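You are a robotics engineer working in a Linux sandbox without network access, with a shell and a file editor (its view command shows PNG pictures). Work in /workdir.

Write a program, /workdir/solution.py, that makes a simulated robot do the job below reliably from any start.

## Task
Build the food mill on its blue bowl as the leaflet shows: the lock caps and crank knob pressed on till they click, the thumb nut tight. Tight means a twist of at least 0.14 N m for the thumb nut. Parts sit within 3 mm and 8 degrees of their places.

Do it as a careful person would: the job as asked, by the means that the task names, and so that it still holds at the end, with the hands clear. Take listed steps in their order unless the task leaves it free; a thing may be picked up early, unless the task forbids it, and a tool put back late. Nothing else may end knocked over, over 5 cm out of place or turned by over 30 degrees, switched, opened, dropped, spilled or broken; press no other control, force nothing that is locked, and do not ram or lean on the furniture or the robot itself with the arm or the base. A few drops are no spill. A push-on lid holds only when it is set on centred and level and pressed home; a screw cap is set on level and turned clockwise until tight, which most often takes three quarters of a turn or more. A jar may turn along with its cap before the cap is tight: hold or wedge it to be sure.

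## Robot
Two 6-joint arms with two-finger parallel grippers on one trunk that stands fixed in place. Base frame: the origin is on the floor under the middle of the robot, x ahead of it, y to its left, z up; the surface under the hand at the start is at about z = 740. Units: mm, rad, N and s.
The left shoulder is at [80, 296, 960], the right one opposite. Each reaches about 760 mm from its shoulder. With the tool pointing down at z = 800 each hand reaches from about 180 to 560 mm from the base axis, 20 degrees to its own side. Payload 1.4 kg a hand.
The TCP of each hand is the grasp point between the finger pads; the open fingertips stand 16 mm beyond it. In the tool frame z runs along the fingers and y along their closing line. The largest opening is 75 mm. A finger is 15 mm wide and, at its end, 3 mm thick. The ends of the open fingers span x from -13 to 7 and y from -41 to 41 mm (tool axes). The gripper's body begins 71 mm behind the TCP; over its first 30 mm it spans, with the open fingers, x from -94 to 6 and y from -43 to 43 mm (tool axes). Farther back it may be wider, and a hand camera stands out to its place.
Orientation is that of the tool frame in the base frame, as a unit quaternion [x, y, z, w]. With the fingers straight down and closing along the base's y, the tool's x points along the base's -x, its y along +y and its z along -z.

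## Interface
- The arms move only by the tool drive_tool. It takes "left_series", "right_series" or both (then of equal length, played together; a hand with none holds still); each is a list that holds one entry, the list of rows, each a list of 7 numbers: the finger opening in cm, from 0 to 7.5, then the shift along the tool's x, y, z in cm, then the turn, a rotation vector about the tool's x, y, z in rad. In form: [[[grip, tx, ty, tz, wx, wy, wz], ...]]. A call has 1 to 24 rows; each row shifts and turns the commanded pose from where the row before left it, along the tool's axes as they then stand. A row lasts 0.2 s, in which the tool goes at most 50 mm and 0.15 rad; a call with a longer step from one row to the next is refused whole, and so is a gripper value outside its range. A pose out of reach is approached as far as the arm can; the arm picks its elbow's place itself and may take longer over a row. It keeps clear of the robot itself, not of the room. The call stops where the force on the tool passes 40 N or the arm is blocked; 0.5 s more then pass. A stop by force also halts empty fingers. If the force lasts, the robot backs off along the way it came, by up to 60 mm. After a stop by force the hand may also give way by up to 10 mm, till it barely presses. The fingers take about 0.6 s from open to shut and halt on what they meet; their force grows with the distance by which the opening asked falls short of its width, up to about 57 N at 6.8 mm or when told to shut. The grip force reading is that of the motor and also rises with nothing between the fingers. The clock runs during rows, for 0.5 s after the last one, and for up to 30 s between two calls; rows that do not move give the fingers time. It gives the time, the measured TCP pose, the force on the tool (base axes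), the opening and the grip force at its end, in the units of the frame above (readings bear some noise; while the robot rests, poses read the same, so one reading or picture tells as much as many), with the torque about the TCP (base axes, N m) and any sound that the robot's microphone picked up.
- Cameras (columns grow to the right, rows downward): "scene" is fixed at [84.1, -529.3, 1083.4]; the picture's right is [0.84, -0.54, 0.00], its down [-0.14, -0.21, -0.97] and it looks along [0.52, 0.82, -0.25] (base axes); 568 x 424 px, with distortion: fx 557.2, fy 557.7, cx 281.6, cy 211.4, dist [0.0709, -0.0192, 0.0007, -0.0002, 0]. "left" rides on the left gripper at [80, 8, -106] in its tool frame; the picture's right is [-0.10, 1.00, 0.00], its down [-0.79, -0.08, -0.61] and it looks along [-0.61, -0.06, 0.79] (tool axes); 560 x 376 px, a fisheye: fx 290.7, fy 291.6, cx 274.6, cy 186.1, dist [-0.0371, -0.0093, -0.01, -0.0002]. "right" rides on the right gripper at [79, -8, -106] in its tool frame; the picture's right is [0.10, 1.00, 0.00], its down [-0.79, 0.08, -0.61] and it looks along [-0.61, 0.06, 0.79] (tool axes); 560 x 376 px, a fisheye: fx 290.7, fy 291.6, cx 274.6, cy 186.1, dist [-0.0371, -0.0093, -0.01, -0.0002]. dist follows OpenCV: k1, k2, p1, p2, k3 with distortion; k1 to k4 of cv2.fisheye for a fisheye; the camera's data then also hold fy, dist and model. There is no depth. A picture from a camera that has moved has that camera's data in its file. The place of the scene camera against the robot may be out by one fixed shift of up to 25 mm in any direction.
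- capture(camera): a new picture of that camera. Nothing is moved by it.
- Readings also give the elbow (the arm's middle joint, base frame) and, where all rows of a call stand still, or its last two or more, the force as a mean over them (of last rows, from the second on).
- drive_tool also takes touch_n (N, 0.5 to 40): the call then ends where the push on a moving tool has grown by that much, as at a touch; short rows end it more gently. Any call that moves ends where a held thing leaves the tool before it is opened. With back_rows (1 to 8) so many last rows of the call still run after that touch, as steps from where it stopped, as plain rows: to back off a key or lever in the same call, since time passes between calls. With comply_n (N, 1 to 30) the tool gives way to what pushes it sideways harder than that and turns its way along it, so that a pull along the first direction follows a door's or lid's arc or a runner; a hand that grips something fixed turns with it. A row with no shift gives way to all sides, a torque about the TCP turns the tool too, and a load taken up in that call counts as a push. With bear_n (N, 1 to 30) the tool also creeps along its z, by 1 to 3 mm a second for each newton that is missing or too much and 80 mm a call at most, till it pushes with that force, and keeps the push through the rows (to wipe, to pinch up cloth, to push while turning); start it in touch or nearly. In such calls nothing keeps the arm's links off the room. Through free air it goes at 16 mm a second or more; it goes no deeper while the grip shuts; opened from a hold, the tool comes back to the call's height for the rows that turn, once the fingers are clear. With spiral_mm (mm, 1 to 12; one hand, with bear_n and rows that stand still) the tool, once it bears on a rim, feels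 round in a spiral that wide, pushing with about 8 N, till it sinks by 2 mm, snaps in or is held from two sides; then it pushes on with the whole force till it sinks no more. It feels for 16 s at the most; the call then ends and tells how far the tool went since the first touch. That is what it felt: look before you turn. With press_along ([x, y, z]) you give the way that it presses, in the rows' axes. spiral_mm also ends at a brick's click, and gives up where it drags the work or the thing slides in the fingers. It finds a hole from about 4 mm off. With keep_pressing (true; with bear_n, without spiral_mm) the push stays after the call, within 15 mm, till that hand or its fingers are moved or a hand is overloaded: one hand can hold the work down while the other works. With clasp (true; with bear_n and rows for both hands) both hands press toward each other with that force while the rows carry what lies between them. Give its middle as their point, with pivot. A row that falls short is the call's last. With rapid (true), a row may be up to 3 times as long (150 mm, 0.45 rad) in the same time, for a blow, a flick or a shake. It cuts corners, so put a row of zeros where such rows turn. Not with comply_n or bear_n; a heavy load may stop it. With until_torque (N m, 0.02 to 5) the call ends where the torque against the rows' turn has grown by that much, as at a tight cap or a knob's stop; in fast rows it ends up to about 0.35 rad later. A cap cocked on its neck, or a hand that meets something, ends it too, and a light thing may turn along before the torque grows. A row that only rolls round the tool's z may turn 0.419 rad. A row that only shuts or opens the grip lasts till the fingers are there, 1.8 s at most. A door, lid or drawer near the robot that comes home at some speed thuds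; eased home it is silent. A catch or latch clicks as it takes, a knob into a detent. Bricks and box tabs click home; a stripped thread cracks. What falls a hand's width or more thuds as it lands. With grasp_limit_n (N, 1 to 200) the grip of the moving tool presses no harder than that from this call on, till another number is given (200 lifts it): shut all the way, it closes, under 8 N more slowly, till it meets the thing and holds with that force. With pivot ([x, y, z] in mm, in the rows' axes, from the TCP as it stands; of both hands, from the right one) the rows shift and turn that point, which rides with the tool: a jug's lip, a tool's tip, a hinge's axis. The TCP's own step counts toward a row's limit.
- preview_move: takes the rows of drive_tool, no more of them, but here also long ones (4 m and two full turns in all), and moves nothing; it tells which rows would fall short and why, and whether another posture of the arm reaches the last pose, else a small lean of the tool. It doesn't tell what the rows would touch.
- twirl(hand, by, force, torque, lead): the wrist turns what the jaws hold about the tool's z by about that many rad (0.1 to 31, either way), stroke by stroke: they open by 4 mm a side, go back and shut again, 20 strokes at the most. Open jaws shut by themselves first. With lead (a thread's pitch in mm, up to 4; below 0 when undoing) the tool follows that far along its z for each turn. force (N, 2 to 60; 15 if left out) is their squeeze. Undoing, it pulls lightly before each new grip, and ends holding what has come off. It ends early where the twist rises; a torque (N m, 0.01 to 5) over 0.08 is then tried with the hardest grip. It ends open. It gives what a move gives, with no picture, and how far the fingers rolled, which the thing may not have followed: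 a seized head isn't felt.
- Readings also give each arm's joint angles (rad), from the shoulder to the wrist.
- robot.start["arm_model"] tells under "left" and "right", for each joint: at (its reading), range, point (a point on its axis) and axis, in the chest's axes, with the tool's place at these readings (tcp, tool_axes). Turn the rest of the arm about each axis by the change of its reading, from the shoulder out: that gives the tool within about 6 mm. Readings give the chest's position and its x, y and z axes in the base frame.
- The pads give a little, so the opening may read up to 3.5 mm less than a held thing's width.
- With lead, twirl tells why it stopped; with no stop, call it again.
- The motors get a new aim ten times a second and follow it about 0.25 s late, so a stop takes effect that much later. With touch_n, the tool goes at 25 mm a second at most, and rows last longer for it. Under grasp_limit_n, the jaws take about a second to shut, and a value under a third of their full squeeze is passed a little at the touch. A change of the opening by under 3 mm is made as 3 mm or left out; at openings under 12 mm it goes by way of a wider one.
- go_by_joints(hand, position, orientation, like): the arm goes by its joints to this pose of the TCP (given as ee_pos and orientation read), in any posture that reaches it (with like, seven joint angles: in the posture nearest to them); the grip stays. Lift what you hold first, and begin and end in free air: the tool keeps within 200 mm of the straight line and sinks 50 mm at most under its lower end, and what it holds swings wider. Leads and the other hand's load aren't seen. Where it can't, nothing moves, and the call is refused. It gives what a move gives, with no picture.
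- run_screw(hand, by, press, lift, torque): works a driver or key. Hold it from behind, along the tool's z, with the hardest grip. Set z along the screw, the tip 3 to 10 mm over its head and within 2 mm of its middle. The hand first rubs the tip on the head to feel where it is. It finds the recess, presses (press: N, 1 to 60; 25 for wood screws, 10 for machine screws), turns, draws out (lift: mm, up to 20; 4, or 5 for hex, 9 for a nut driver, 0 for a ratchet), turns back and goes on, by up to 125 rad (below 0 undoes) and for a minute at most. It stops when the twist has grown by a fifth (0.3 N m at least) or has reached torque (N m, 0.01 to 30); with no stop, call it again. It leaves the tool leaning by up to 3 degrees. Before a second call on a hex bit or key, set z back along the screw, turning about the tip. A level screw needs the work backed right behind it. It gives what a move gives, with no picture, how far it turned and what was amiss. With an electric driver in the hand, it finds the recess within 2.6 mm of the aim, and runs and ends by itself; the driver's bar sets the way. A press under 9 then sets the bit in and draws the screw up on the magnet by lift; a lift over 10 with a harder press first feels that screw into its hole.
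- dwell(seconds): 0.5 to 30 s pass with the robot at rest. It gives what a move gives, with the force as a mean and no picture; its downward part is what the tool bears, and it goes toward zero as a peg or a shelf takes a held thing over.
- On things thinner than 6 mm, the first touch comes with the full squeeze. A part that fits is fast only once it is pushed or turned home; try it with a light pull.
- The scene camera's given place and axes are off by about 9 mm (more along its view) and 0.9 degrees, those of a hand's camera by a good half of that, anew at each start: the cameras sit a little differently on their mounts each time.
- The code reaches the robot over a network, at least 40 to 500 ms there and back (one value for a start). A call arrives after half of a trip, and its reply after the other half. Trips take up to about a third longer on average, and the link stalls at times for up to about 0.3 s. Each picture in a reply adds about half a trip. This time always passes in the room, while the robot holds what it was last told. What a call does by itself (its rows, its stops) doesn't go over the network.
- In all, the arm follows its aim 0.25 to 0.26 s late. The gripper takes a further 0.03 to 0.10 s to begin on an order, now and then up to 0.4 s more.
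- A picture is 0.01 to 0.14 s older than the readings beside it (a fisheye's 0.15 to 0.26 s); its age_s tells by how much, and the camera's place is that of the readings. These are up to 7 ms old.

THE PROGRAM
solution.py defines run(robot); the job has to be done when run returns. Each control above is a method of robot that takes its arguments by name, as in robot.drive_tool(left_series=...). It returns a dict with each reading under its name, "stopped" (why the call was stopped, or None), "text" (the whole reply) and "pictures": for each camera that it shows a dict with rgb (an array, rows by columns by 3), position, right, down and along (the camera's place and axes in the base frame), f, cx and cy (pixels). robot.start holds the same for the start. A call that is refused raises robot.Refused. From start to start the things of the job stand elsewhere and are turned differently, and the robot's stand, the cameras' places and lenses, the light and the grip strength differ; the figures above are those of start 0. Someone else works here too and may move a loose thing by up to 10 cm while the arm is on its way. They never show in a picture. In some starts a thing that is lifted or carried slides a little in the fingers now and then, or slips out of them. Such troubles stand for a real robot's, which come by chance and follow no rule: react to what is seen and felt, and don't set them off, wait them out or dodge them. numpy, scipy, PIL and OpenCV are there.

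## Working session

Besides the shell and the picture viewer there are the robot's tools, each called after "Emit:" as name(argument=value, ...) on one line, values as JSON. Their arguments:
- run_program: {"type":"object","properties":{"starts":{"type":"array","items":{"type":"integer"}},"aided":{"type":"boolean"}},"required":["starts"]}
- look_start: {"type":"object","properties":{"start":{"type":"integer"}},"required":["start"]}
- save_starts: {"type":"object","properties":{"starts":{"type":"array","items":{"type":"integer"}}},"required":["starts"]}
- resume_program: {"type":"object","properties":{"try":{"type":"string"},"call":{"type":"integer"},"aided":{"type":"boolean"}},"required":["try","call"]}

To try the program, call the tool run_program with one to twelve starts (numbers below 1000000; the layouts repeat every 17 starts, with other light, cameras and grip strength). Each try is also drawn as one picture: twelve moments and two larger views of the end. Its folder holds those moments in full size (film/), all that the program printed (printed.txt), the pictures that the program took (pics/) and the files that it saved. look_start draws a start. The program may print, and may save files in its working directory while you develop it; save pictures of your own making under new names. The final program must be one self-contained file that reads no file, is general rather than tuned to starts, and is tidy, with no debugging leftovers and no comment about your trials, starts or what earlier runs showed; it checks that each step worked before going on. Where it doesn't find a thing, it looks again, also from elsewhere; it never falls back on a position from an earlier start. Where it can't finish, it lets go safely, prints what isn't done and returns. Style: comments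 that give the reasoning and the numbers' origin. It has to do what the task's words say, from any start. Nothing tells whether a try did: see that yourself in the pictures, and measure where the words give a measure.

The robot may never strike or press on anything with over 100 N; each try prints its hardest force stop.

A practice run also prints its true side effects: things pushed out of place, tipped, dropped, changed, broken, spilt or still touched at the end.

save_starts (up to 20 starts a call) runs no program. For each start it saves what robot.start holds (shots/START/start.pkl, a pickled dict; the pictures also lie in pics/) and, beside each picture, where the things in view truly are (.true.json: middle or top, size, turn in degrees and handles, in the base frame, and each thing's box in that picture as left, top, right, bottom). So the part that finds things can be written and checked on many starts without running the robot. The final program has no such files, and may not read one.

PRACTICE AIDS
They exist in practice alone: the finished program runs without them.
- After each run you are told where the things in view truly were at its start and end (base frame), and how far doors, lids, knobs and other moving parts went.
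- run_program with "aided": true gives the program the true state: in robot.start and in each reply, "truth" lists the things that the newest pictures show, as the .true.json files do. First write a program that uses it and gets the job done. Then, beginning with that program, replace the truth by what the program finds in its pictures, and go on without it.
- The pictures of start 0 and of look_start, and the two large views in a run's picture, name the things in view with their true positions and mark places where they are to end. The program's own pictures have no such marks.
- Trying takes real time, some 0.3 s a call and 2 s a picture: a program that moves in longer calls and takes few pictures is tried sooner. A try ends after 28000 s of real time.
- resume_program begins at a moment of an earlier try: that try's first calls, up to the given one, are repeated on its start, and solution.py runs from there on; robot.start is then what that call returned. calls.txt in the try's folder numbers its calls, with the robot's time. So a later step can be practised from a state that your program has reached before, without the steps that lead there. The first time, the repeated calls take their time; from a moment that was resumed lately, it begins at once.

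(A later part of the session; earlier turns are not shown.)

View /workdir/v/a.png

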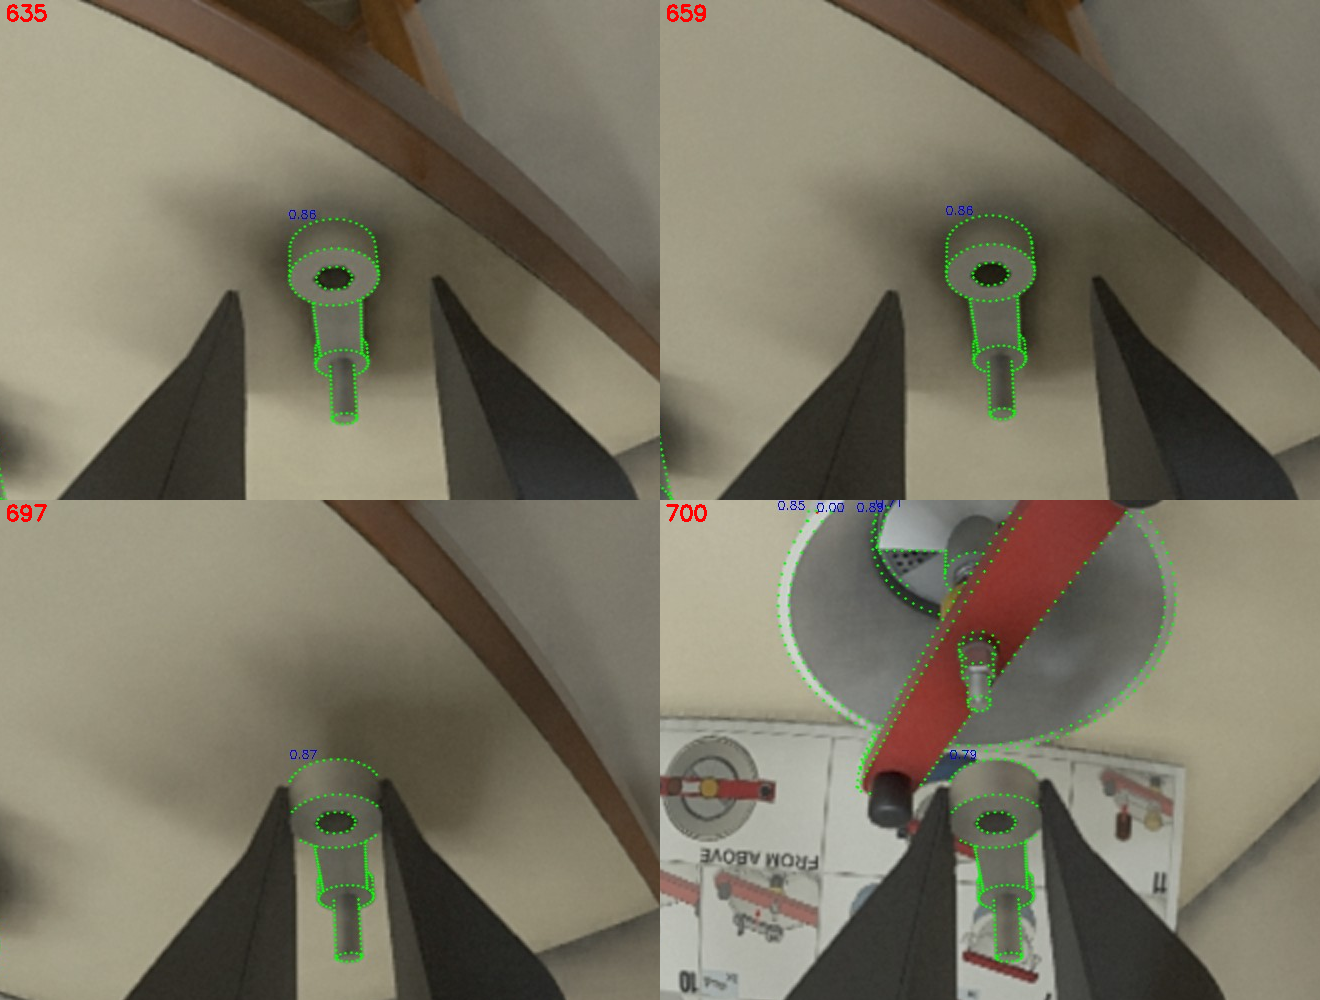

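```bash
cd /workdir; ls; wc -l src/* dev/*; cat mk.sh; cat src/a_math.py src/b_solids.py src/c_parts.py
```

```text
ba.pkl
bak
ck.py
col.pkl
crop.py
dev
dumpfits.py
fing.pkl
lg.py
lib.py
mk.sh
mock.py
ov.py
pics
rows.pkl
rp.py
runs
shapefit.py
shots
solution.py
src
start0
t1.py
t10.py
t11.py
t12.py
t13.py
t14.py
t15.py
t16.py
t17.py
t18.py
t19.py
t2.py
t20.py
t21.py
t22.py
t23.py
t24.py
t25.py
t26.py
t27.py
t28.py
t29.py
t3.py
t30.py
t31.py
t32.py
t33.py
t34.py
t35.py
t36.py
t37.py
t38.py
t39.py
t4.py
t40.py
t41.py
t42.py
t43.py
t44.py
t45.py
t5.py
t6.py
t7.py
t8.py
t9.py
tab.py
tr.py
v
   127 src/a_math.py
   171 src/b_solids.py
   125 src/c_parts.py
   188 src/d_sight.py
    94 src/e_kin.py
   199 src/f_belief.py
   195 src/g_hand.py
   225 src/h_cell.py
   306 src/i_find.py
   265 src/j_carry.py
   167 src/k_build.py
    92 src/l_screw.py
    56 dev/base.py
    31 dev/base2.py
    80 dev/cal0.py
   124 dev/debug.py
    90 dev/debug2.py
    16 dev/e1.py
    34 dev/e2.py
    27 dev/e3.py
    25 dev/e4.py
    23 dev/e5.py
     6 dev/full.py
   108 dev/geo.py
    29 dev/kin.py
    28 dev/shapes_p.py
    28 dev/x1.py
    32 dev/x10.py
    35 dev/x11.py
    44 dev/x12.py
    10 dev/x13.py
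    17 dev/x14.py
    17 dev/x15.py
    30 dev/x2.py
    24 dev/x3.py
    31 dev/x4.py
    20 dev/x5.py
    26 dev/x6.py
    32 dev/x7.py
    22 dev/x8.py
    13 dev/x9.py
  3212 total
#!/bin/bash
# development build: library + debug helpers + an experiment
cat /workdir/src/*.py /workdir/dev/debug.py /workdir/dev/debug2.py /workdir/dev/$1.py > /workdir/solution.py && python -c "import ast;ast.parse(open('/workdir/solution.py').read())"
import itertools
import math

import cv2
import numpy as np
from scipy import ndimage
from scipy.linalg import block_diag
from scipy.spatial import ConvexHull

# ----------------------------------------------------------------------------------------------
# Frames. Lengths are mm and angles rad; a pose is a 4x4 matrix; a twist is (shift, turn).
# ----------------------------------------------------------------------------------------------

DEG = math.pi / 180
TABLE = 740.0                       # given height of the table; it also fixes the estimate's z
UP = np.array([0.0, 0.0, 1.0])
EYE3 = np.eye(3)
FREE = math.inf


def rot(turn):
    return cv2.Rodrigues(np.asarray(turn, float).reshape(3, 1))[0]


def turn_of(R):
    """Rotation vector of a rotation matrix."""
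    w = np.array([R[2, 1] - R[1, 2], R[0, 2] - R[2, 0], R[1, 0] - R[0, 1]]) / 2
    sine, cosine = math.sqrt(w @ w), (R[0, 0] + R[1, 1] + R[2, 2] - 1) / 2
    if cosine < -0.9:
        return cv2.Rodrigues(np.ascontiguousarray(R))[0].ravel()
    return w * (math.atan2(sine, cosine) / sine) if sine > 1e-12 else w


def rot_x(a):
    return rot((a, 0, 0))


def rot_y(a):
    return rot((0, a, 0))


def rot_z(a):
    return rot((0, 0, a))


def quaternion_matrix(q):
    v, w = np.asarray(q[:3], float), q[3]
    return rot(unit(v) * 2 * math.atan2(norm(v), w))


def norm(v):
    return np.linalg.norm(v, axis=-1)


def unit(v):
    v = np.asarray(v, float)
    return v / np.maximum(norm(v), 1e-12)[..., None]


def cross(a, b):
    return np.array([a[1] * b[2] - a[2] * b[1], a[2] * b[0] - a[0] * b[2], a[0] * b[1] - a[1] * b[0]])


def skew(v):
    return np.array([[0, -v[2], v[1]], [v[2], 0, -v[0]], [-v[1], v[0], 0]])


def wrap(a, period=2 * math.pi):
    return (a + period / 2) % period - period / 2


def frame(R=EYE3, p=(0, 0, 0)):
    T = np.eye(4)
    T[:3, :3], T[:3, 3] = R, p
    return T


def shift(x=0.0, y=0.0, z=0.0):
    return frame(EYE3, (x, y, z))


def turning(point, a):
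    """A turn about the vertical through a point."""
    return frame(rot_z(a), point - rot_z(a) @ point)


def inv(T):
    return frame(T[:3, :3].T, -T[:3, :3].T @ T[:3, 3])


def apply(T, X):
    return np.asarray(X, float) @ T[:3, :3].T + T[:3, 3]


def pose_of(twist):
    return frame(rot(twist[3:]), twist[:3])


def twist_of(T):
    return np.concatenate([T[:3, 3], turn_of(T[:3, :3])])


def adjoint(T):
    """Carries a twist given in frame T into T's parent frame."""
    A = np.zeros((6, 6))
    A[:3, :3] = A[3:, 3:] = T[:3, :3]
    A[:3, 3:] = skew(T[:3, 3]) @ T[:3, :3]
    return A


def yaw_of(T):
    return math.atan2(T[1, 0], T[0, 0])


def tilt_of(T):
    return math.acos(min(1.0, max(-1.0, T[2, 2])))


def angle_between(a, b):
    return math.acos(min(1.0, max(-1.0, float(unit(a) @ unit(b)))))


def spreads(mm, degrees):
    """Standard deviations of a twist from one value or three for each of its halves."""
    return np.concatenate([np.ones(3) * mm, np.ones(3) * degrees * DEG])


# ----------------------------------------------------------------------------------------------
# Solids. Each can list the edges that an eye may see, tell which rays it blocks, and give the
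# distance of points from it. So one model serves both for seeing and for keeping clear.
# ----------------------------------------------------------------------------------------------

def sample_line(a, b, gap):
    """Evenly spaced points on a segment, with their tangents."""
    a, b = np.asarray(a, float), np.asarray(b, float)
    n = max(1, int(round(norm(b - a) / gap)))
    return a + ((np.arange(n) + 0.5) / n)[:, None] * (b - a), np.tile(unit(b - a), (n, 1))


def sample_circle(x, y, z, r, gap):
    n = int(np.clip(2 * math.pi * r / gap, 12, 96))
    a = (np.arange(n) + 0.5) * 2 * math.pi / n
    return (np.column_stack([x + r * np.cos(a), y + r * np.sin(a), np.full(n, z)]),
            np.column_stack([-np.sin(a), np.cos(a), np.zeros(n)]))


class Lathe:
    """A closed (radius, height) profile turned about a vertical axis."""

    def __init__(self, profile, at=(0, 0), soft=()):
        self.corners = np.array(profile, float)
        self.at = np.array([at[0], at[1], 0.0])
        self.soft = soft            # corners that show no edge
        a, b = self.corners, np.roll(self.corners, -1, 0)
        off_axis = a[:, 0] + b[:, 0] > 0
        self.a, self.b = a[off_axis], b[off_axis]

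    def hull_points(self):
        return np.vstack([sample_circle(*self.at[:2], z, r, 1e3)[0] for r, z in self.corners])

    def edges(self, eye, gap):
        found = [sample_circle(*self.at[:2], z, r, gap) for i, (r, z) in enumerate(self.corners)
                 if r > 0 and i not in self.soft]
        e = eye - self.at
        bearing, away = math.atan2(e[1], e[0]), max(math.hypot(e[0], e[1]), 1e-6)
        for (r0, z0), (r1, z1) in zip(self.a, self.b):
            if z1 - z0 < 1.5:
                continue
            # An outer wall's outline runs where the line of sight grazes its cone.
            cosine = (r0 + (e[2] - z0) * (r1 - r0) / (z1 - z0)) / away
            if abs(cosine) < 1:
                for a in (bearing + math.acos(cosine), bearing - math.acos(cosine)):
                    ray = np.array([math.cos(a), math.sin(a), 0])
                    found.append(sample_line(self.at + r0 * ray + z0 * UP, self.at + r1 * ray + z1 * UP, gap))
        return found

    def blocks(self, origin, direction, length):
        ox, oy, oz = (origin - self.at).T[:, :, None]
        dx, dy, dz = direction.T[:, :, None]
        (r0, z0), (r1, z1) = self.a.T, self.b.T
        flat, far = z0 == z1, length[:, None]
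        near = 0.4                  # so that a point isn't hidden by its own surface
        with np.errstate(all='ignore'):
            t = (z0[flat] - oz) / dz
            r = np.hypot(ox + t * dx, oy + t * dy)
            hit = ((t > near) & (t < far) & ((r - r0[flat]) * (r - r1[flat]) < 0)).any(1)
            r0, z0, r1, z1 = r0[~flat], z0[~flat], r1[~flat], z1[~flat]
            slope = (r1 - r0) / (z1 - z0)
            m, n = r0 + slope * (oz - z0), slope * dz
            a, b, c = dx * dx + dy * dy - n * n, ox * dx + oy * dy - m * n, ox * ox + oy * oy - m * m
            # A ray that only grazes (chord under 0.8 mm) belongs to the outline.
            root = np.sqrt(np.where(b * b - a * c > (near * a) ** 2, b * b - a * c, np.nan))
            for t in ((root - b) / a, (-root - b) / a):
                z = oz + t * dz
                hit |= ((t > near) & (t < far) & ((z - z0) * (z - z1) < 0)).any(1)
        return hit

    def distance(self, X):
        X = X - self.at
        p = np.column_stack([np.hypot(X[:, 0], X[:, 1]), X[:, 2]])[:, None]
        side, to = self.b - self.a, p - self.a
        t = np.clip((to * side).sum(2) / (side * side).sum(1), 0, 1)
        d = norm(to - t[..., None] * side).min(1)
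        with np.errstate(all='ignore'):
            level = to[..., 1] / side[:, 1]
            crossings = (((self.a[:, 1] > p[..., 1]) != (self.b[:, 1] > p[..., 1]))
                         & (level * side[:, 0] > to[..., 0])).sum(1)
        return np.where(crossings % 2 == 1, -d, d)


class Hull:
    """The convex hull of some points; its visible edges are given as segments and circles."""

    def __init__(self, points, lines=(), circles=(), grow=0.0):
        self.points, self.lines, self.circles = np.array(points, float), lines, circles
        planes = ConvexHull(self.points).equations
        planes = planes[np.unique(planes.round(5), axis=0, return_index=True)[1]]
        self.normals, self.offsets = planes[:, :3], grow - planes[:, 3]

    def hull_points(self):
        return self.points

    def edges(self, eye, gap):
        return ([sample_line(a, b, gap) for a, b in self.lines]
                + [sample_circle(*circle, gap) for circle in self.circles])

    def blocks(self, origin, direction, length):
        rate = direction @ self.normals.T
        rate[np.abs(rate) < 1e-9] = 1e-9
        t = (self.offsets + 1e-6 - origin @ self.normals.T) / rate
        enters = np.maximum(np.where(rate < 0, t, -np.inf).max(1), 0)
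        return np.minimum(np.where(rate > 0, t, np.inf).min(1), length) > enters + 0.4

    def distance(self, X):
        """Exact in front of a face, too small (so on the safe side) off a corner."""
        return (X @ self.normals.T - self.offsets).max(1)


def prism(outline, z0, z1, holes=(), seams=()):
    """A convex outline drawn up from z0 to z1. Seams are sides that merge into another solid."""
    lines = []
    for i, a in enumerate(outline):
        b = outline[(i + 1) % len(outline)]
        if i not in seams:
            lines += [((*a, z0), (*b, z0)), ((*a, z1), (*b, z1))]
            if (i - 1) % len(outline) not in seams:
                lines.append(((*a, z0), (*a, z1)))
    return Hull([(*a, z) for a in outline for z in (z0, z1)], lines, [(x, 0, z1, r) for x, r in holes])


def bar(x0, x1, half, z0, z1, holes=(), seams=()):
    """A box along x; its sides 1 and 3 are the ends at x1 and x0."""
    return prism([(x0, -half), (x1, -half), (x1, half), (x0, half)], z0, z1, holes, seams)


def rod(r, z0, z1, at=(0, 0), soft=()):
    return Lathe([(0, z0), (r, z0), (r, z1), (0, z1)], at, soft)


def tube(bore, r, z0, z1):
    return Lathe([(bore, z0), (r, z0), (r, z1), (bore, z1)])


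class Shape:
    """A union of solids."""

    def __init__(self, *solids):
        self.solids = solids
        self.points = np.vstack([s.hull_points() for s in solids])
        low, high = self.points.min(0), self.points.max(0)
        self.middle, self.height = (low + high) / 2, high[2]
        self.radius = norm(self.points - self.middle).max()
        self.spread = norm(self.points[:, :2] - self.middle[:2]).max()

    def edges(self, eye, gap):
        found = [e for s in self.solids for e in s.edges(eye, gap)]
        return np.vstack([e[0] for e in found]), np.vstack([e[1] for e in found])

    def hides(self, X, eye):
        """Which of the points X the shape hides from the eye (all in the shape's frame)."""
        length = norm(eye - X)
        direction = (eye - X) / length[:, None]
        along = np.clip(((self.middle - X) * direction).sum(1), 0, length)
        near = np.flatnonzero(norm(X + along[:, None] * direction - self.middle) < self.radius + 2)
        hidden = np.zeros(len(X), bool)
        for solid in self.solids:
            if len(near):
                hit = solid.blocks(X[near], direction[near], length[near])
                hidden[near[hit]] = True
                near = near[~hit]
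        return hidden

    def clearance(self, X, enough):
        """Least distance of the points X from the shape, up to 'enough'."""
        X = X[norm(X - self.middle) < self.radius + enough]
        return min([enough] + [s.distance(X).min() for s in self.solids]) if len(X) else enough


# ----------------------------------------------------------------------------------------------
# Models of the parts and of the gripper, measured from close pictures. A part's origin is the
# middle of its foot as it stands in the finished mill, with z up along its bore.
# ----------------------------------------------------------------------------------------------

POST_X, PIN_X = 73.0, 48.0          # the hopper's posts and the crank's pin, from the mill's axis


def ear(side):
    """One of the hopper's two ears, with its post."""
    outline = [(side * 62, -13), (side * 85, -13), (side * 85, 13), (side * 62, 13)]
    return prism(outline, 64.3, 70, seams=(3,)), rod(4, 70, 92.2, (side * POST_X, 0), soft=(1,))


def blade(start, pieces=5):
    """One of the rotor's two blades, as flat pieces: it curls up by 16 mm over 143 degrees."""
    def corner(i, r, under=0):
        a = start + (143 * i / pieces - 2) * DEG
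        return r * math.cos(a), r * math.sin(a), 0.2 + 16.2 * (i / pieces) ** 2.3 - under

    return [Hull([corner(k, r, under) for k in (i, i + 1) for r in (9, 36.5) for under in (0, 0.2)],
                 [(corner(i, 36.5), corner(i + 1, 36.5))]
                 + [(corner(k, 11), corner(k, 36.5)) for k in (i, i + 1) if k in (0, pieces)])
            for i in range(pieces)]


SHAPES = {
    'bowl': Shape(Lathe([(0, 0), (48, 0), (62.8, 33.3), (62.8, 62), (57.6, 62), (57.6, 33.7), (45, 9), (0, 9)])),
    'hopper': Shape(Lathe([(32, 0), (42, 0), (42, 18), (53.5, 18), (53.5, 11), (56, 11), (56, 18), (64, 18), (64, 21),
                           (43.5, 21), (62.5, 69.1), (59, 69.1), (38.7, 12), (38.7, 3), (32, 3)], soft=(2, 3, 4, 6, 9)),
                    *ear(1), *ear(-1)),
    'disc': Shape(Lathe([(0, 0), (38, 0), (38, 2.4), (5.9, 2.4), (5.9, 28.5), (0, 28.5)], soft=(3,))),
    'rotor': Shape(Lathe([(0, 0), (10.5, 0), (10.5, 34), (5.5, 34), (5.5, 78), (4.5, 78), (4.5, 87.5), (2.9, 87.5),
                          (2.9, 99), (0, 99)], soft=(1, 3, 5, 7)), *blade(0), *blade(math.pi)),
    'spring': Shape(Lathe([(6, 0), (7.6, 0), (7.6, 19.8), (6, 19.8)], soft=(0, 3))),
    'collar': Shape(tube(6.5, 10.9, 0, 10)),
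    'bridge': Shape(bar(-84.3, 84.3, 11, 0, 10.1, holes=[(0, 6.2), (POST_X, 4.5), (-POST_X, 4.5)])),
    'cap': Shape(rod(8.25, 0, 16.4)),
    'crank': Shape(tube(4.8, 10.9, 0, 10), bar(9, PIN_X - 5, 6.9, 0, 6.2, seams=(1, 3)),
                   rod(8.9, 0, 6.3, (PIN_X, 0)), rod(4, 6.3, 26, (PIN_X, 0), soft=(1,))),
    'nut': Shape(Lathe([(0, 0), (7.4, 0), (7.4, 13.3), (13.4, 13.3), (13.4, 21.6), (0, 21.6)])),
    'knob': Shape(Lathe([(5.2, 0), (11, 0), (11, 31.3), (0, 31.3), (0, 21), (5.2, 21)], soft=(5,))),
}
# The turn about its axis after which a part looks the same again; the others are round.
PERIOD = {'hopper': math.pi, 'rotor': math.pi, 'bridge': math.pi, 'crank': 2 * math.pi}


def lies(pose):
    return abs(pose[2, 2]) < 0.7


def standing(name):
    """Pose of an upright part with its middle over the origin."""
    return shift(*-SHAPES[name].middle[:2])


def lying(name):
    """Pose of a round part on its side, foot toward -x, with its middle over the origin."""
    return frame(rot_y(math.pi / 2), (-SHAPES[name].height / 2, 0, SHAPES[name].spread))


# A finger in the tool's frame, from its inner face outward. Sections: (z, back x, thickness).
FINGER_FRONT = 6.5
FINGER_SECTIONS = [(16, -5.7, 2.65), (-10.3, -30, 7.1), (-40, -62, 19.3), (-56, -94, 26)]


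def finger_shape(side):
    corners = [[(x, side * y, z) for x in (FINGER_FRONT, back) for y in (0, thick)]
               for z, back, thick in FINGER_SECTIONS]
    # Grown by 1 mm, so that no edge is looked for right beside the finger's own.
    return Shape(*(Hull(a + b, grow=1.0) for a, b in zip(corners, corners[1:])))


def finger_cloud(side):
    """Points along a finger's four long edges, 3 mm apart near its tip."""
    z = -np.concatenate([np.arange(-16, 10, 3), np.arange(10, 57, 5.75)])
    depth, back, thick = np.array(FINGER_SECTIONS).T
    back, thick = np.interp(-z, -depth, back), np.interp(-z, -depth, thick)
    return np.vstack([np.column_stack([back + (FINGER_FRONT - back) * k, side * y, z])
                      for k in (0, 0.5, 1) for y in (0 * z, thick)])


FINGERS = {side: finger_shape(side) for side in (1, -1)}
FINGER_CLOUDS = {side: finger_cloud(side) for side in (1, -1)}
PALM = Shape(Hull(list(itertools.product((-94, 7), (-50, 50), (-56, -100))), grow=1.0))
PALM_CLOUD = np.array([(x, y, -58) for x in np.linspace(-94, 7, 9) for y in np.linspace(-45, 45, 9)])
# Balls (centres, radius) about the camera with its rod, and about the motor and the wrist.
HAND_BALLS = [(np.array([(80, -10, -106), (80, 10, -106), (90, 0, -120), (45, 0, -115)]), 24.0),
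              (np.array([(-43, 0, -105), (-43, 0, -140), (-43, 0, -175)]), 45.0)]
BODY = Shape(Hull(list(itertools.product((6, 114), (-34, 34), (-82, -144)))),
             Hull(list(itertools.product((-90, 4), (-46, 46), (-100, -220)))))


def gripper_shapes(T, opening):
    return [(FINGERS[s], T @ shift(y=s * opening / 2)) for s in (1, -1)] + [(PALM, T)]


def gripper_cloud(opening):
    return np.vstack([FINGER_CLOUDS[s] + (0, s * opening / 2, 0) for s in (1, -1)] + [PALM_CLOUD])


class FingerOutline:
    """The open fingers' outline as their own camera sees it: the outer edge, the tip, and the
    inner face's back edge."""

    middle, radius = np.array([0.0, 0.0, -10.0]), 45.0

    def __init__(self, opening):
        self.half = opening / 2

    def edges(self, eye, gap):
        outer = [(FINGER_FRONT, 2.95, 14), (FINGER_FRONT, 7.1, -10.3), (FINGER_FRONT, 22.2, -47)]
        inner = [(-8.6, 0, 13), (-13.4, 0, 8), (-19.7, 0, 0), (-25.8, 0, -10), (-32.2, 0, -20)]
        tip = [(FINGER_FRONT, 0.8, 16), (FINGER_FRONT, 2.0, 16)]
        found = []
        for line, step in ((outer, 2.0), (inner, 2.0), (tip, 0.4)):
            for side in (1, -1):
                X = (np.array(line) + (0, self.half, 0)) * (1, side, 1)
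                found += [sample_line(a, b, step) for a, b in zip(X, X[1:])]
        return np.vstack([e[0] for e in found]), np.vstack([e[1] for e in found])

    def hides(self, X, eye):
        return np.zeros(len(X), bool)
```

```bash
cd /workdir; cat src/d_sight.py src/e_kin.py
```

```text
# ----------------------------------------------------------------------------------------------
# Seeing. A thing's pose is measured by laying its model's edges over those of a picture.
# ----------------------------------------------------------------------------------------------

class View:
    """One picture of a hand's fisheye, with the states that both arms had when it was taken."""

    BINS = 8                        # edge directions told apart in the coarse search

    def __init__(self, picture, hand, states):
        self.hand, self.states = hand, states
        self.rgb = picture['rgb']
        self.focal = np.array([picture['f'], picture['fy']])
        self.centre = np.array([picture['cx'], picture['cy']])
        self.k = np.array(picture['dist'])
        self.size = np.array(self.rgb.shape[1::-1])
        # The lens blurs light, not grey values: edges lie unbiased only in the squared picture.
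        self.light = cv2.GaussianBlur((self.rgb.astype(np.float32) / 255) ** 2, (0, 0), 0.6)
        steps = norm(np.diff(self.light[20:200:3, 120:440], axis=1))
        self.grain = float(np.median(steps / (self.light[20:200:3, 121:440].mean(2) + 0.02)))
        self.strength = self.tints = None

    def pixel(self, x):
        """Pixels of points in the camera's frame (OpenCV's fisheye model)."""
        r = np.maximum(np.hypot(x[..., 0], x[..., 1]), 1e-9)
        angle = np.arctan2(r, x[..., 2])
        return x[..., :2] * (angle * self.stretch(angle) / r)[..., None] * self.focal + self.centre

    def stretch(self, angle):
        t, k = np.minimum(angle, 1.25) ** 2, self.k
        return 1 + t * (k[0] + t * (k[1] + t * (k[2] + t * k[3])))

    def ray(self, uv):
        m = (np.asarray(uv, float) - self.centre) / self.focal
        r = angle = np.maximum(norm(m), 1e-9)
        for _ in range(8):
            angle = r / self.stretch(angle)
        return np.concatenate([m * (np.sin(angle) / r)[..., None], np.cos(angle)[..., None]], -1)

    def inside(self, uv):
        """Within the frame and short of the fisheye's dark rim."""
        return ((uv > 4) & (uv < self.size - 5)).all(-1) & (norm(uv - self.centre) < 268)

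    def sample(self, image, uv):
        """Interpolated values at an array (rows, columns, 2) of pixels."""
        return cv2.remap(image, uv.astype(np.float32), None, cv2.INTER_LINEAR, borderMode=cv2.BORDER_REPLICATE)

    def linearise(self, T, X):
        """Pixels of a thing's points X, and their change with a twist in the thing's frame."""
        x = apply(T, X)
        uv = self.pixel(x)
        slide = np.stack([self.pixel(x + 0.01 * T[:3, i]) - uv for i in range(3)], -1) / 0.01
        return uv, np.concatenate([slide, np.cross(X[:, None], slide)], -1)

    def edge_score(self, uv, normals):
        """Mean edge strength (0 to 1) across the normals, for many placings uv of some points."""
        if self.strength is None:
            smooth = cv2.GaussianBlur(np.log(self.light + 0.02), (0, 0), 1.0)
            gx, gy = cv2.Sobel(smooth, -1, 1, 0, scale=1 / 8), cv2.Sobel(smooth, -1, 0, 1, scale=1 / 8)
            xx, xy, yy = (gx * gx).sum(2), (gx * gy).sum(2), (gy * gy).sum(2)
            a = np.arange(self.BINS) * math.pi / self.BINS
            g = np.sqrt(np.maximum([c * c * xx + 2 * c * s * xy + s * s * yy
                                    for c, s in zip(np.cos(a).tolist(), np.sin(a).tolist())], 0))
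            g = np.maximum(g - np.roll(g, self.BINS // 2, 0) - 0.3 * self.grain, 0)
            self.strength = g / (g + 0.12)
        bins = np.round(np.arctan2(normals[:, 1], normals[:, 0]) * self.BINS / math.pi).astype(int) % self.BINS
        uv = np.clip(uv + 0.5, 0, self.size - 1).astype(int)
        return self.strength[bins, uv[..., 1], uv[..., 0]].mean(-1)

    def nearest_edges(self, uv, normals, reach):
        """For each point, how far along its normal the likeliest edge lies, and its weight."""
        steps = np.arange(-reach - 1, reach + 1.01, 0.5)
        across = uv[:, None] + steps[None, :, None] * normals[:, None]
        along = (normals[:, ::-1] * (1.1, -1.1))[:, None]
        profile = sum(self.sample(self.light, across + k * along) for k in (-1, 0, 1)) / 3
        slope, level = norm(profile[:, 2:] - profile[:, :-2]), profile[:, 1:-1].mean(2) + 0.02
        peak = (slope[:, 1:-1] >= slope[:, :-2]) & (slope[:, 1:-1] > slope[:, 2:])
        merit = peak * np.sqrt(slope / level)[:, 1:-1] * np.exp(-0.5 * (steps[2:-2] / (0.6 * reach)) ** 2)
        i, j = np.arange(len(uv)), merit.argmax(1) + 1
        a, b, c = slope[i, j - 1], slope[i, j], slope[i, j + 1]
        offset = steps[1:-1][j] + 0.25 * (a - c) / np.minimum(a - 2 * b + c, -1e-9)
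        weight = np.clip((b / level[i, j] - 1.3 * self.grain - 0.01) / (0.08 + self.grain), 0, 1)
        weight *= merit.max(1) > 0
        return np.where(weight > 0, offset, 0), weight


class Fit:
    """A shape laid over a picture. 'pose' is in the camera's frame; 'screens' lists the shapes
    that may hide it, with their poses in that frame."""

    def __init__(self, view, shape, pose, screens):
        self.view, self.shape, self.pose, self.screens = view, shape, pose, screens
        self.match = self.seen = 0.0
        self.information, self.pull = np.zeros((6, 6)), np.zeros(6)
        self.trace()

    def trace(self):
        """Lists the edge points that the camera should see, about 3 pixels apart."""
        view, T = self.view, self.pose
        eye = inv(T)[:3, 3]
        self.scale = norm(eye - self.shape.middle) / view.focal[0]          # mm a pixel
        X, tangents = self.shape.edges(eye, max(3 * self.scale, self.shape.radius / 22))
        own = np.flatnonzero(~self.shape.hides(X, eye))
        keep = own[view.inside(view.pixel(apply(T, X[own])))]
        for shape, pose in self.screens:
            into = inv(pose)
            keep = keep[~shape.hides(apply(into @ T, X[keep]), into[:3, 3])]
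        self.X, self.tangents, self.seen = X[keep], tangents[keep], len(keep) / max(len(own), 1)

    def project(self):
        uv, J = self.view.linearise(self.pose, self.X)
        along = unit(np.einsum('nij,nj->ni', J[..., :3], self.tangents))
        return uv, along[:, ::-1] * (1, -1), J

    def search(self, spread):
        """Moves to the best overlap within three deviations: first over a grid of shifts in
        the picture, then over random draws of all the other freedoms."""
        uv, normals, J = (a[::len(self.X) // 120 + 1] for a in self.project())
        to_pixels = J.mean(0)
        wander = to_pixels @ spread @ to_pixels.T + 0.01 * np.eye(2)
        gain = spread @ to_pixels.T @ np.linalg.inv(wander)
        far = np.minimum(3.2 * np.sqrt(np.diag(wander)), 90)
        stride = max(1.2, math.sqrt(far.prod()) / 40)
        grid = np.stack(np.meshgrid(*(np.arange(-(f // stride), f // stride + 1) * stride for f in far)), -1)
        twists = grid.reshape(-1, 2) @ gain.T
        values, vectors = np.linalg.eigh(spread - gain @ wander @ gain.T + gain @ gain.T)
        root = vectors * np.sqrt(np.maximum(values, 0))
        firmness = np.linalg.inv(spread)
        rng = np.random.default_rng(0)
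        for shrink in (1.2, 0.6, 0.3, 0.0):
            placed = uv + (twists @ J.reshape(-1, 6).T).reshape(len(twists), -1, 2)
            score = self.view.edge_score(placed, normals) - 0.006 * (twists @ firmness * twists).sum(1)
            best = twists[np.argsort(-score)[:6]]
            twists = np.vstack([best, np.repeat(best, 80, 0) + shrink * rng.normal(size=(80 * len(best), 6)) @ root.T])
        self.pose = self.pose @ pose_of(best[0])
        self.trace()

    def refine(self, spread):
        """Fits the pose to the edges, given its covariance beforehand. 'match' becomes the
        share of the model's edge points that lie on an edge of the picture."""
        if len(self.X) < 10:
            return self
        start, firmness = self.pose, np.linalg.inv(spread)
        _, normals, J = self.project()
        J = np.einsum('ni,nij->nj', normals, J)
        unsure = math.sqrt((J @ spread * J).sum(1).mean())
        if unsure > 1.3:
            self.search(spread)
        for reach in (3.5, 2.5, 2.0, 2.0) if unsure > 0.7 else (2.5, 2.0):
            if len(self.X) < 10:
                return self
            uv, normals, J = self.project()
            J = np.einsum('ni,nij->nj', normals, J)
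            offset, weight = self.view.nearest_edges(uv, normals, reach)
            # Two edges side by side blur into one, which lies between them.
            apart = uv[:, None] - uv
            sideways = np.abs((apart * normals[:, None]).sum(2))
            twins = ((norm(apart) < 4) & (sideways > 0.9) & (sideways < 2.8)
                     & (np.abs(normals @ normals.T) > 0.9)).any(1)
            before, step = twist_of(inv(start) @ self.pose), np.zeros(6)
            for _ in range(4):
                miss = J @ step - offset
                w = weight * np.where(twins, 0.3, 1) / (1 + (miss / (reach / 4)) ** 2) / 0.45 ** 2
                self.information = J.T @ (J * w[:, None])
                step = np.linalg.solve(self.information + firmness, J.T @ (w * offset) - firmness @ before)
            miss = J @ step - offset
            self.pose, self.pull = self.pose @ pose_of(step), J.T @ (w * miss)
            self.match = float((np.minimum(2 * weight, 1) * (np.abs(miss) < np.where(twins, 1.4, 0.9))).mean())
            if reach > 2:
                self.trace()
        return self

    def evidence(self):
        """The pose, and the curvature and slope of the fit's cost there."""
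        blunt = np.linalg.inv(np.eye(6) + self.information @ self.floor())
        return self.pose, blunt @ self.information, blunt @ self.pull

    def floor(self):
        """Covariance of what no number of points averages out (blur, shading, the model's own
        errors): 0.15 pixel sideways, and 0.2 pixel on the thing's size and turn."""
        sight = self.shape.middle - inv(self.pose)[:3, 3]
        share = 0.2 * self.scale / self.shape.radius
        F = np.diag([(0.15 * self.scale) ** 2] * 3 + [(1.5 * share) ** 2] * 3)
        F[:3, :3] += share ** 2 * np.outer(sight, sight)
        A = adjoint(shift(*self.shape.middle))
        return A @ F @ A.T


# ----------------------------------------------------------------------------------------------
# The arm's kinematics, and a model of how its true pose differs from its readings.
# ----------------------------------------------------------------------------------------------

JOINTS = [0, 1, 3, 4, 5, 6]         # the third of the seven readings belongs to no joint


class Chain:
    """One arm. Its errors are 6 joint offsets, 4 bendings under weight, 3 link lengths and the
    shift (3) and tilt (2) of its foot. Their spreads are set to cover the 2 to 6 degrees and
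    few millimetres that the robot's description gives."""

    SPREAD = np.array([0.9 * DEG] + [2.2 * DEG] * 5 + [0.15 * DEG, 0.2 * DEG, 0.5 * DEG, 1.0 * DEG]
                      + [1.5] * 3 + [20.0] * 3 + [0.5 * DEG, 0.8 * DEG])
    MASS = [1.3, 1.0, 0.4, 0.4, 0.7]        # rough kg of the links; only their ratio matters

    def __init__(self, model, chest):
        self.zero = np.array(model['at'])[JOINTS]
        self.limits = np.array(model['range'])[JOINTS]
        self.points = np.array(model['point'])[JOINTS] + chest
        self.axes = unit(np.array(model['axis'])[JOINTS])
        u, _, vt = np.linalg.svd(np.array(model['tool_axes']).T)
        self.tool = frame(u @ vt, np.array(model['tcp']) + chest)
        self.foot = self.points[0]

    def forward(self, q):
        """The tool's pose, and a point on each joint's axis with the axis."""
        R, t = EYE3, np.zeros(3)
        points, axes = np.empty((6, 3)), np.empty((6, 3))
        for i in range(6):
            points[i], axes[i] = R @ self.points[i] + t, R @ self.axes[i]
            R = R @ rot(self.axes[i] * (q[i] - self.zero[i]))
            t = points[i] - R @ self.points[i]
        return frame(R, t) @ self.tool, points, axes

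    def pose(self, q):
        return self.forward(q)[0]

    def solve(self, T, q):
        """Joint angles near q that give the pose T, or None if it is out of reach."""
        q = np.array(q, float)
        lever = 200.0               # weighs a turn against a shift
        for _ in range(30):
            now, points, axes = self.forward(q)
            miss = np.concatenate([T[:3, 3] - now[:3, 3], lever * turn_of(T[:3, :3] @ now[:3, :3].T)])
            if miss @ miss < 1e-4:
                return q
            J = np.vstack([cross(axes.T, (now[:3, 3] - points).T), lever * axes.T])
            step = np.linalg.solve(J.T @ J + 4 * np.eye(6), J.T @ miss)
            q += step * min(1.0, 0.5 / np.abs(step).max())
        return None

    def guess(self, T):
        """A posture with the elbow up that points at T, for 'solve' to start from."""
        heading = math.atan2(T[1, 3] - self.foot[1], T[0, 3] - self.foot[0])
        local = rot_z(-heading) @ T[:3, :3]
        pitch = math.atan2(local[0, 2], -local[2, 2])
        roll = yaw_of(rot_y(pitch) @ local @ np.diag([-1.0, 1.0, -1.0]))
        return np.array([-heading, 0.8, 1.2, float(np.clip(1.1 - pitch, -1.2, 1.4)), math.pi / 2, roll])

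    def room(self, q):
        """Least distance of the joints from their limits."""
        return -1.0 if q is None else np.minimum(q - self.limits[:, 0], self.limits[:, 1] - q).min()

    def correction(self, q, errors):
        """The motion that takes the tool as read to the tool as it is, and how that varies
        with the errors (as twists in the base frame)."""
        read, points, axes = self.forward(q)
        weights = [(points[1] + points[2]) / 2, (points[2] + points[3]) / 2, points[4], points[5],
                   apply(read, (-40, 0, -100))]
        load = np.array([sum(axes[i] @ cross(weights[k] - points[i], -9.81e-3 * self.MASS[k] * UP)
                             for k in range(i - 1, 5)) for i in range(1, 5)])
        bent = q + errors[:6]
        bent[1:5] += errors[6:10] * load
        true, points, axes = self.forward(bent)
        links = unit(points[2:5] - points[1:4])
        true[:3, 3] += errors[10:13] @ links
        foot = shift(*(self.foot + errors[13:16])) @ frame(rot((*errors[16:], 0))) @ shift(*-self.foot)
        J = np.zeros((6, 18))
        J[:3, :6], J[3:, :6] = cross(points.T, axes.T), axes.T
        J[:, 6:10] = J[:, 1:5] * load
        J[:3, 10:13] = links.T
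        J[:, 13:] = adjoint(shift(*self.foot))[:, :5]
        return foot @ true @ inv(read), J

    def prior(self):
        """Covariance of the errors. The fingertips are off by millimetres though the angles are
        off by degrees, so the errors cancel, to about 4 mm, in the middle of the arm's range."""
        T = frame(aimed(0, 0), (500, self.foot[1], 900))
        J = self.correction(self.solve(T, self.guess(T)), np.zeros(18))[1]
        G = (adjoint(shift(*-T[:3, 3])) @ J)[:3]
        return np.linalg.inv(np.diag(self.SPREAD ** -2) + G.T @ G / 4.0 ** 2)
```

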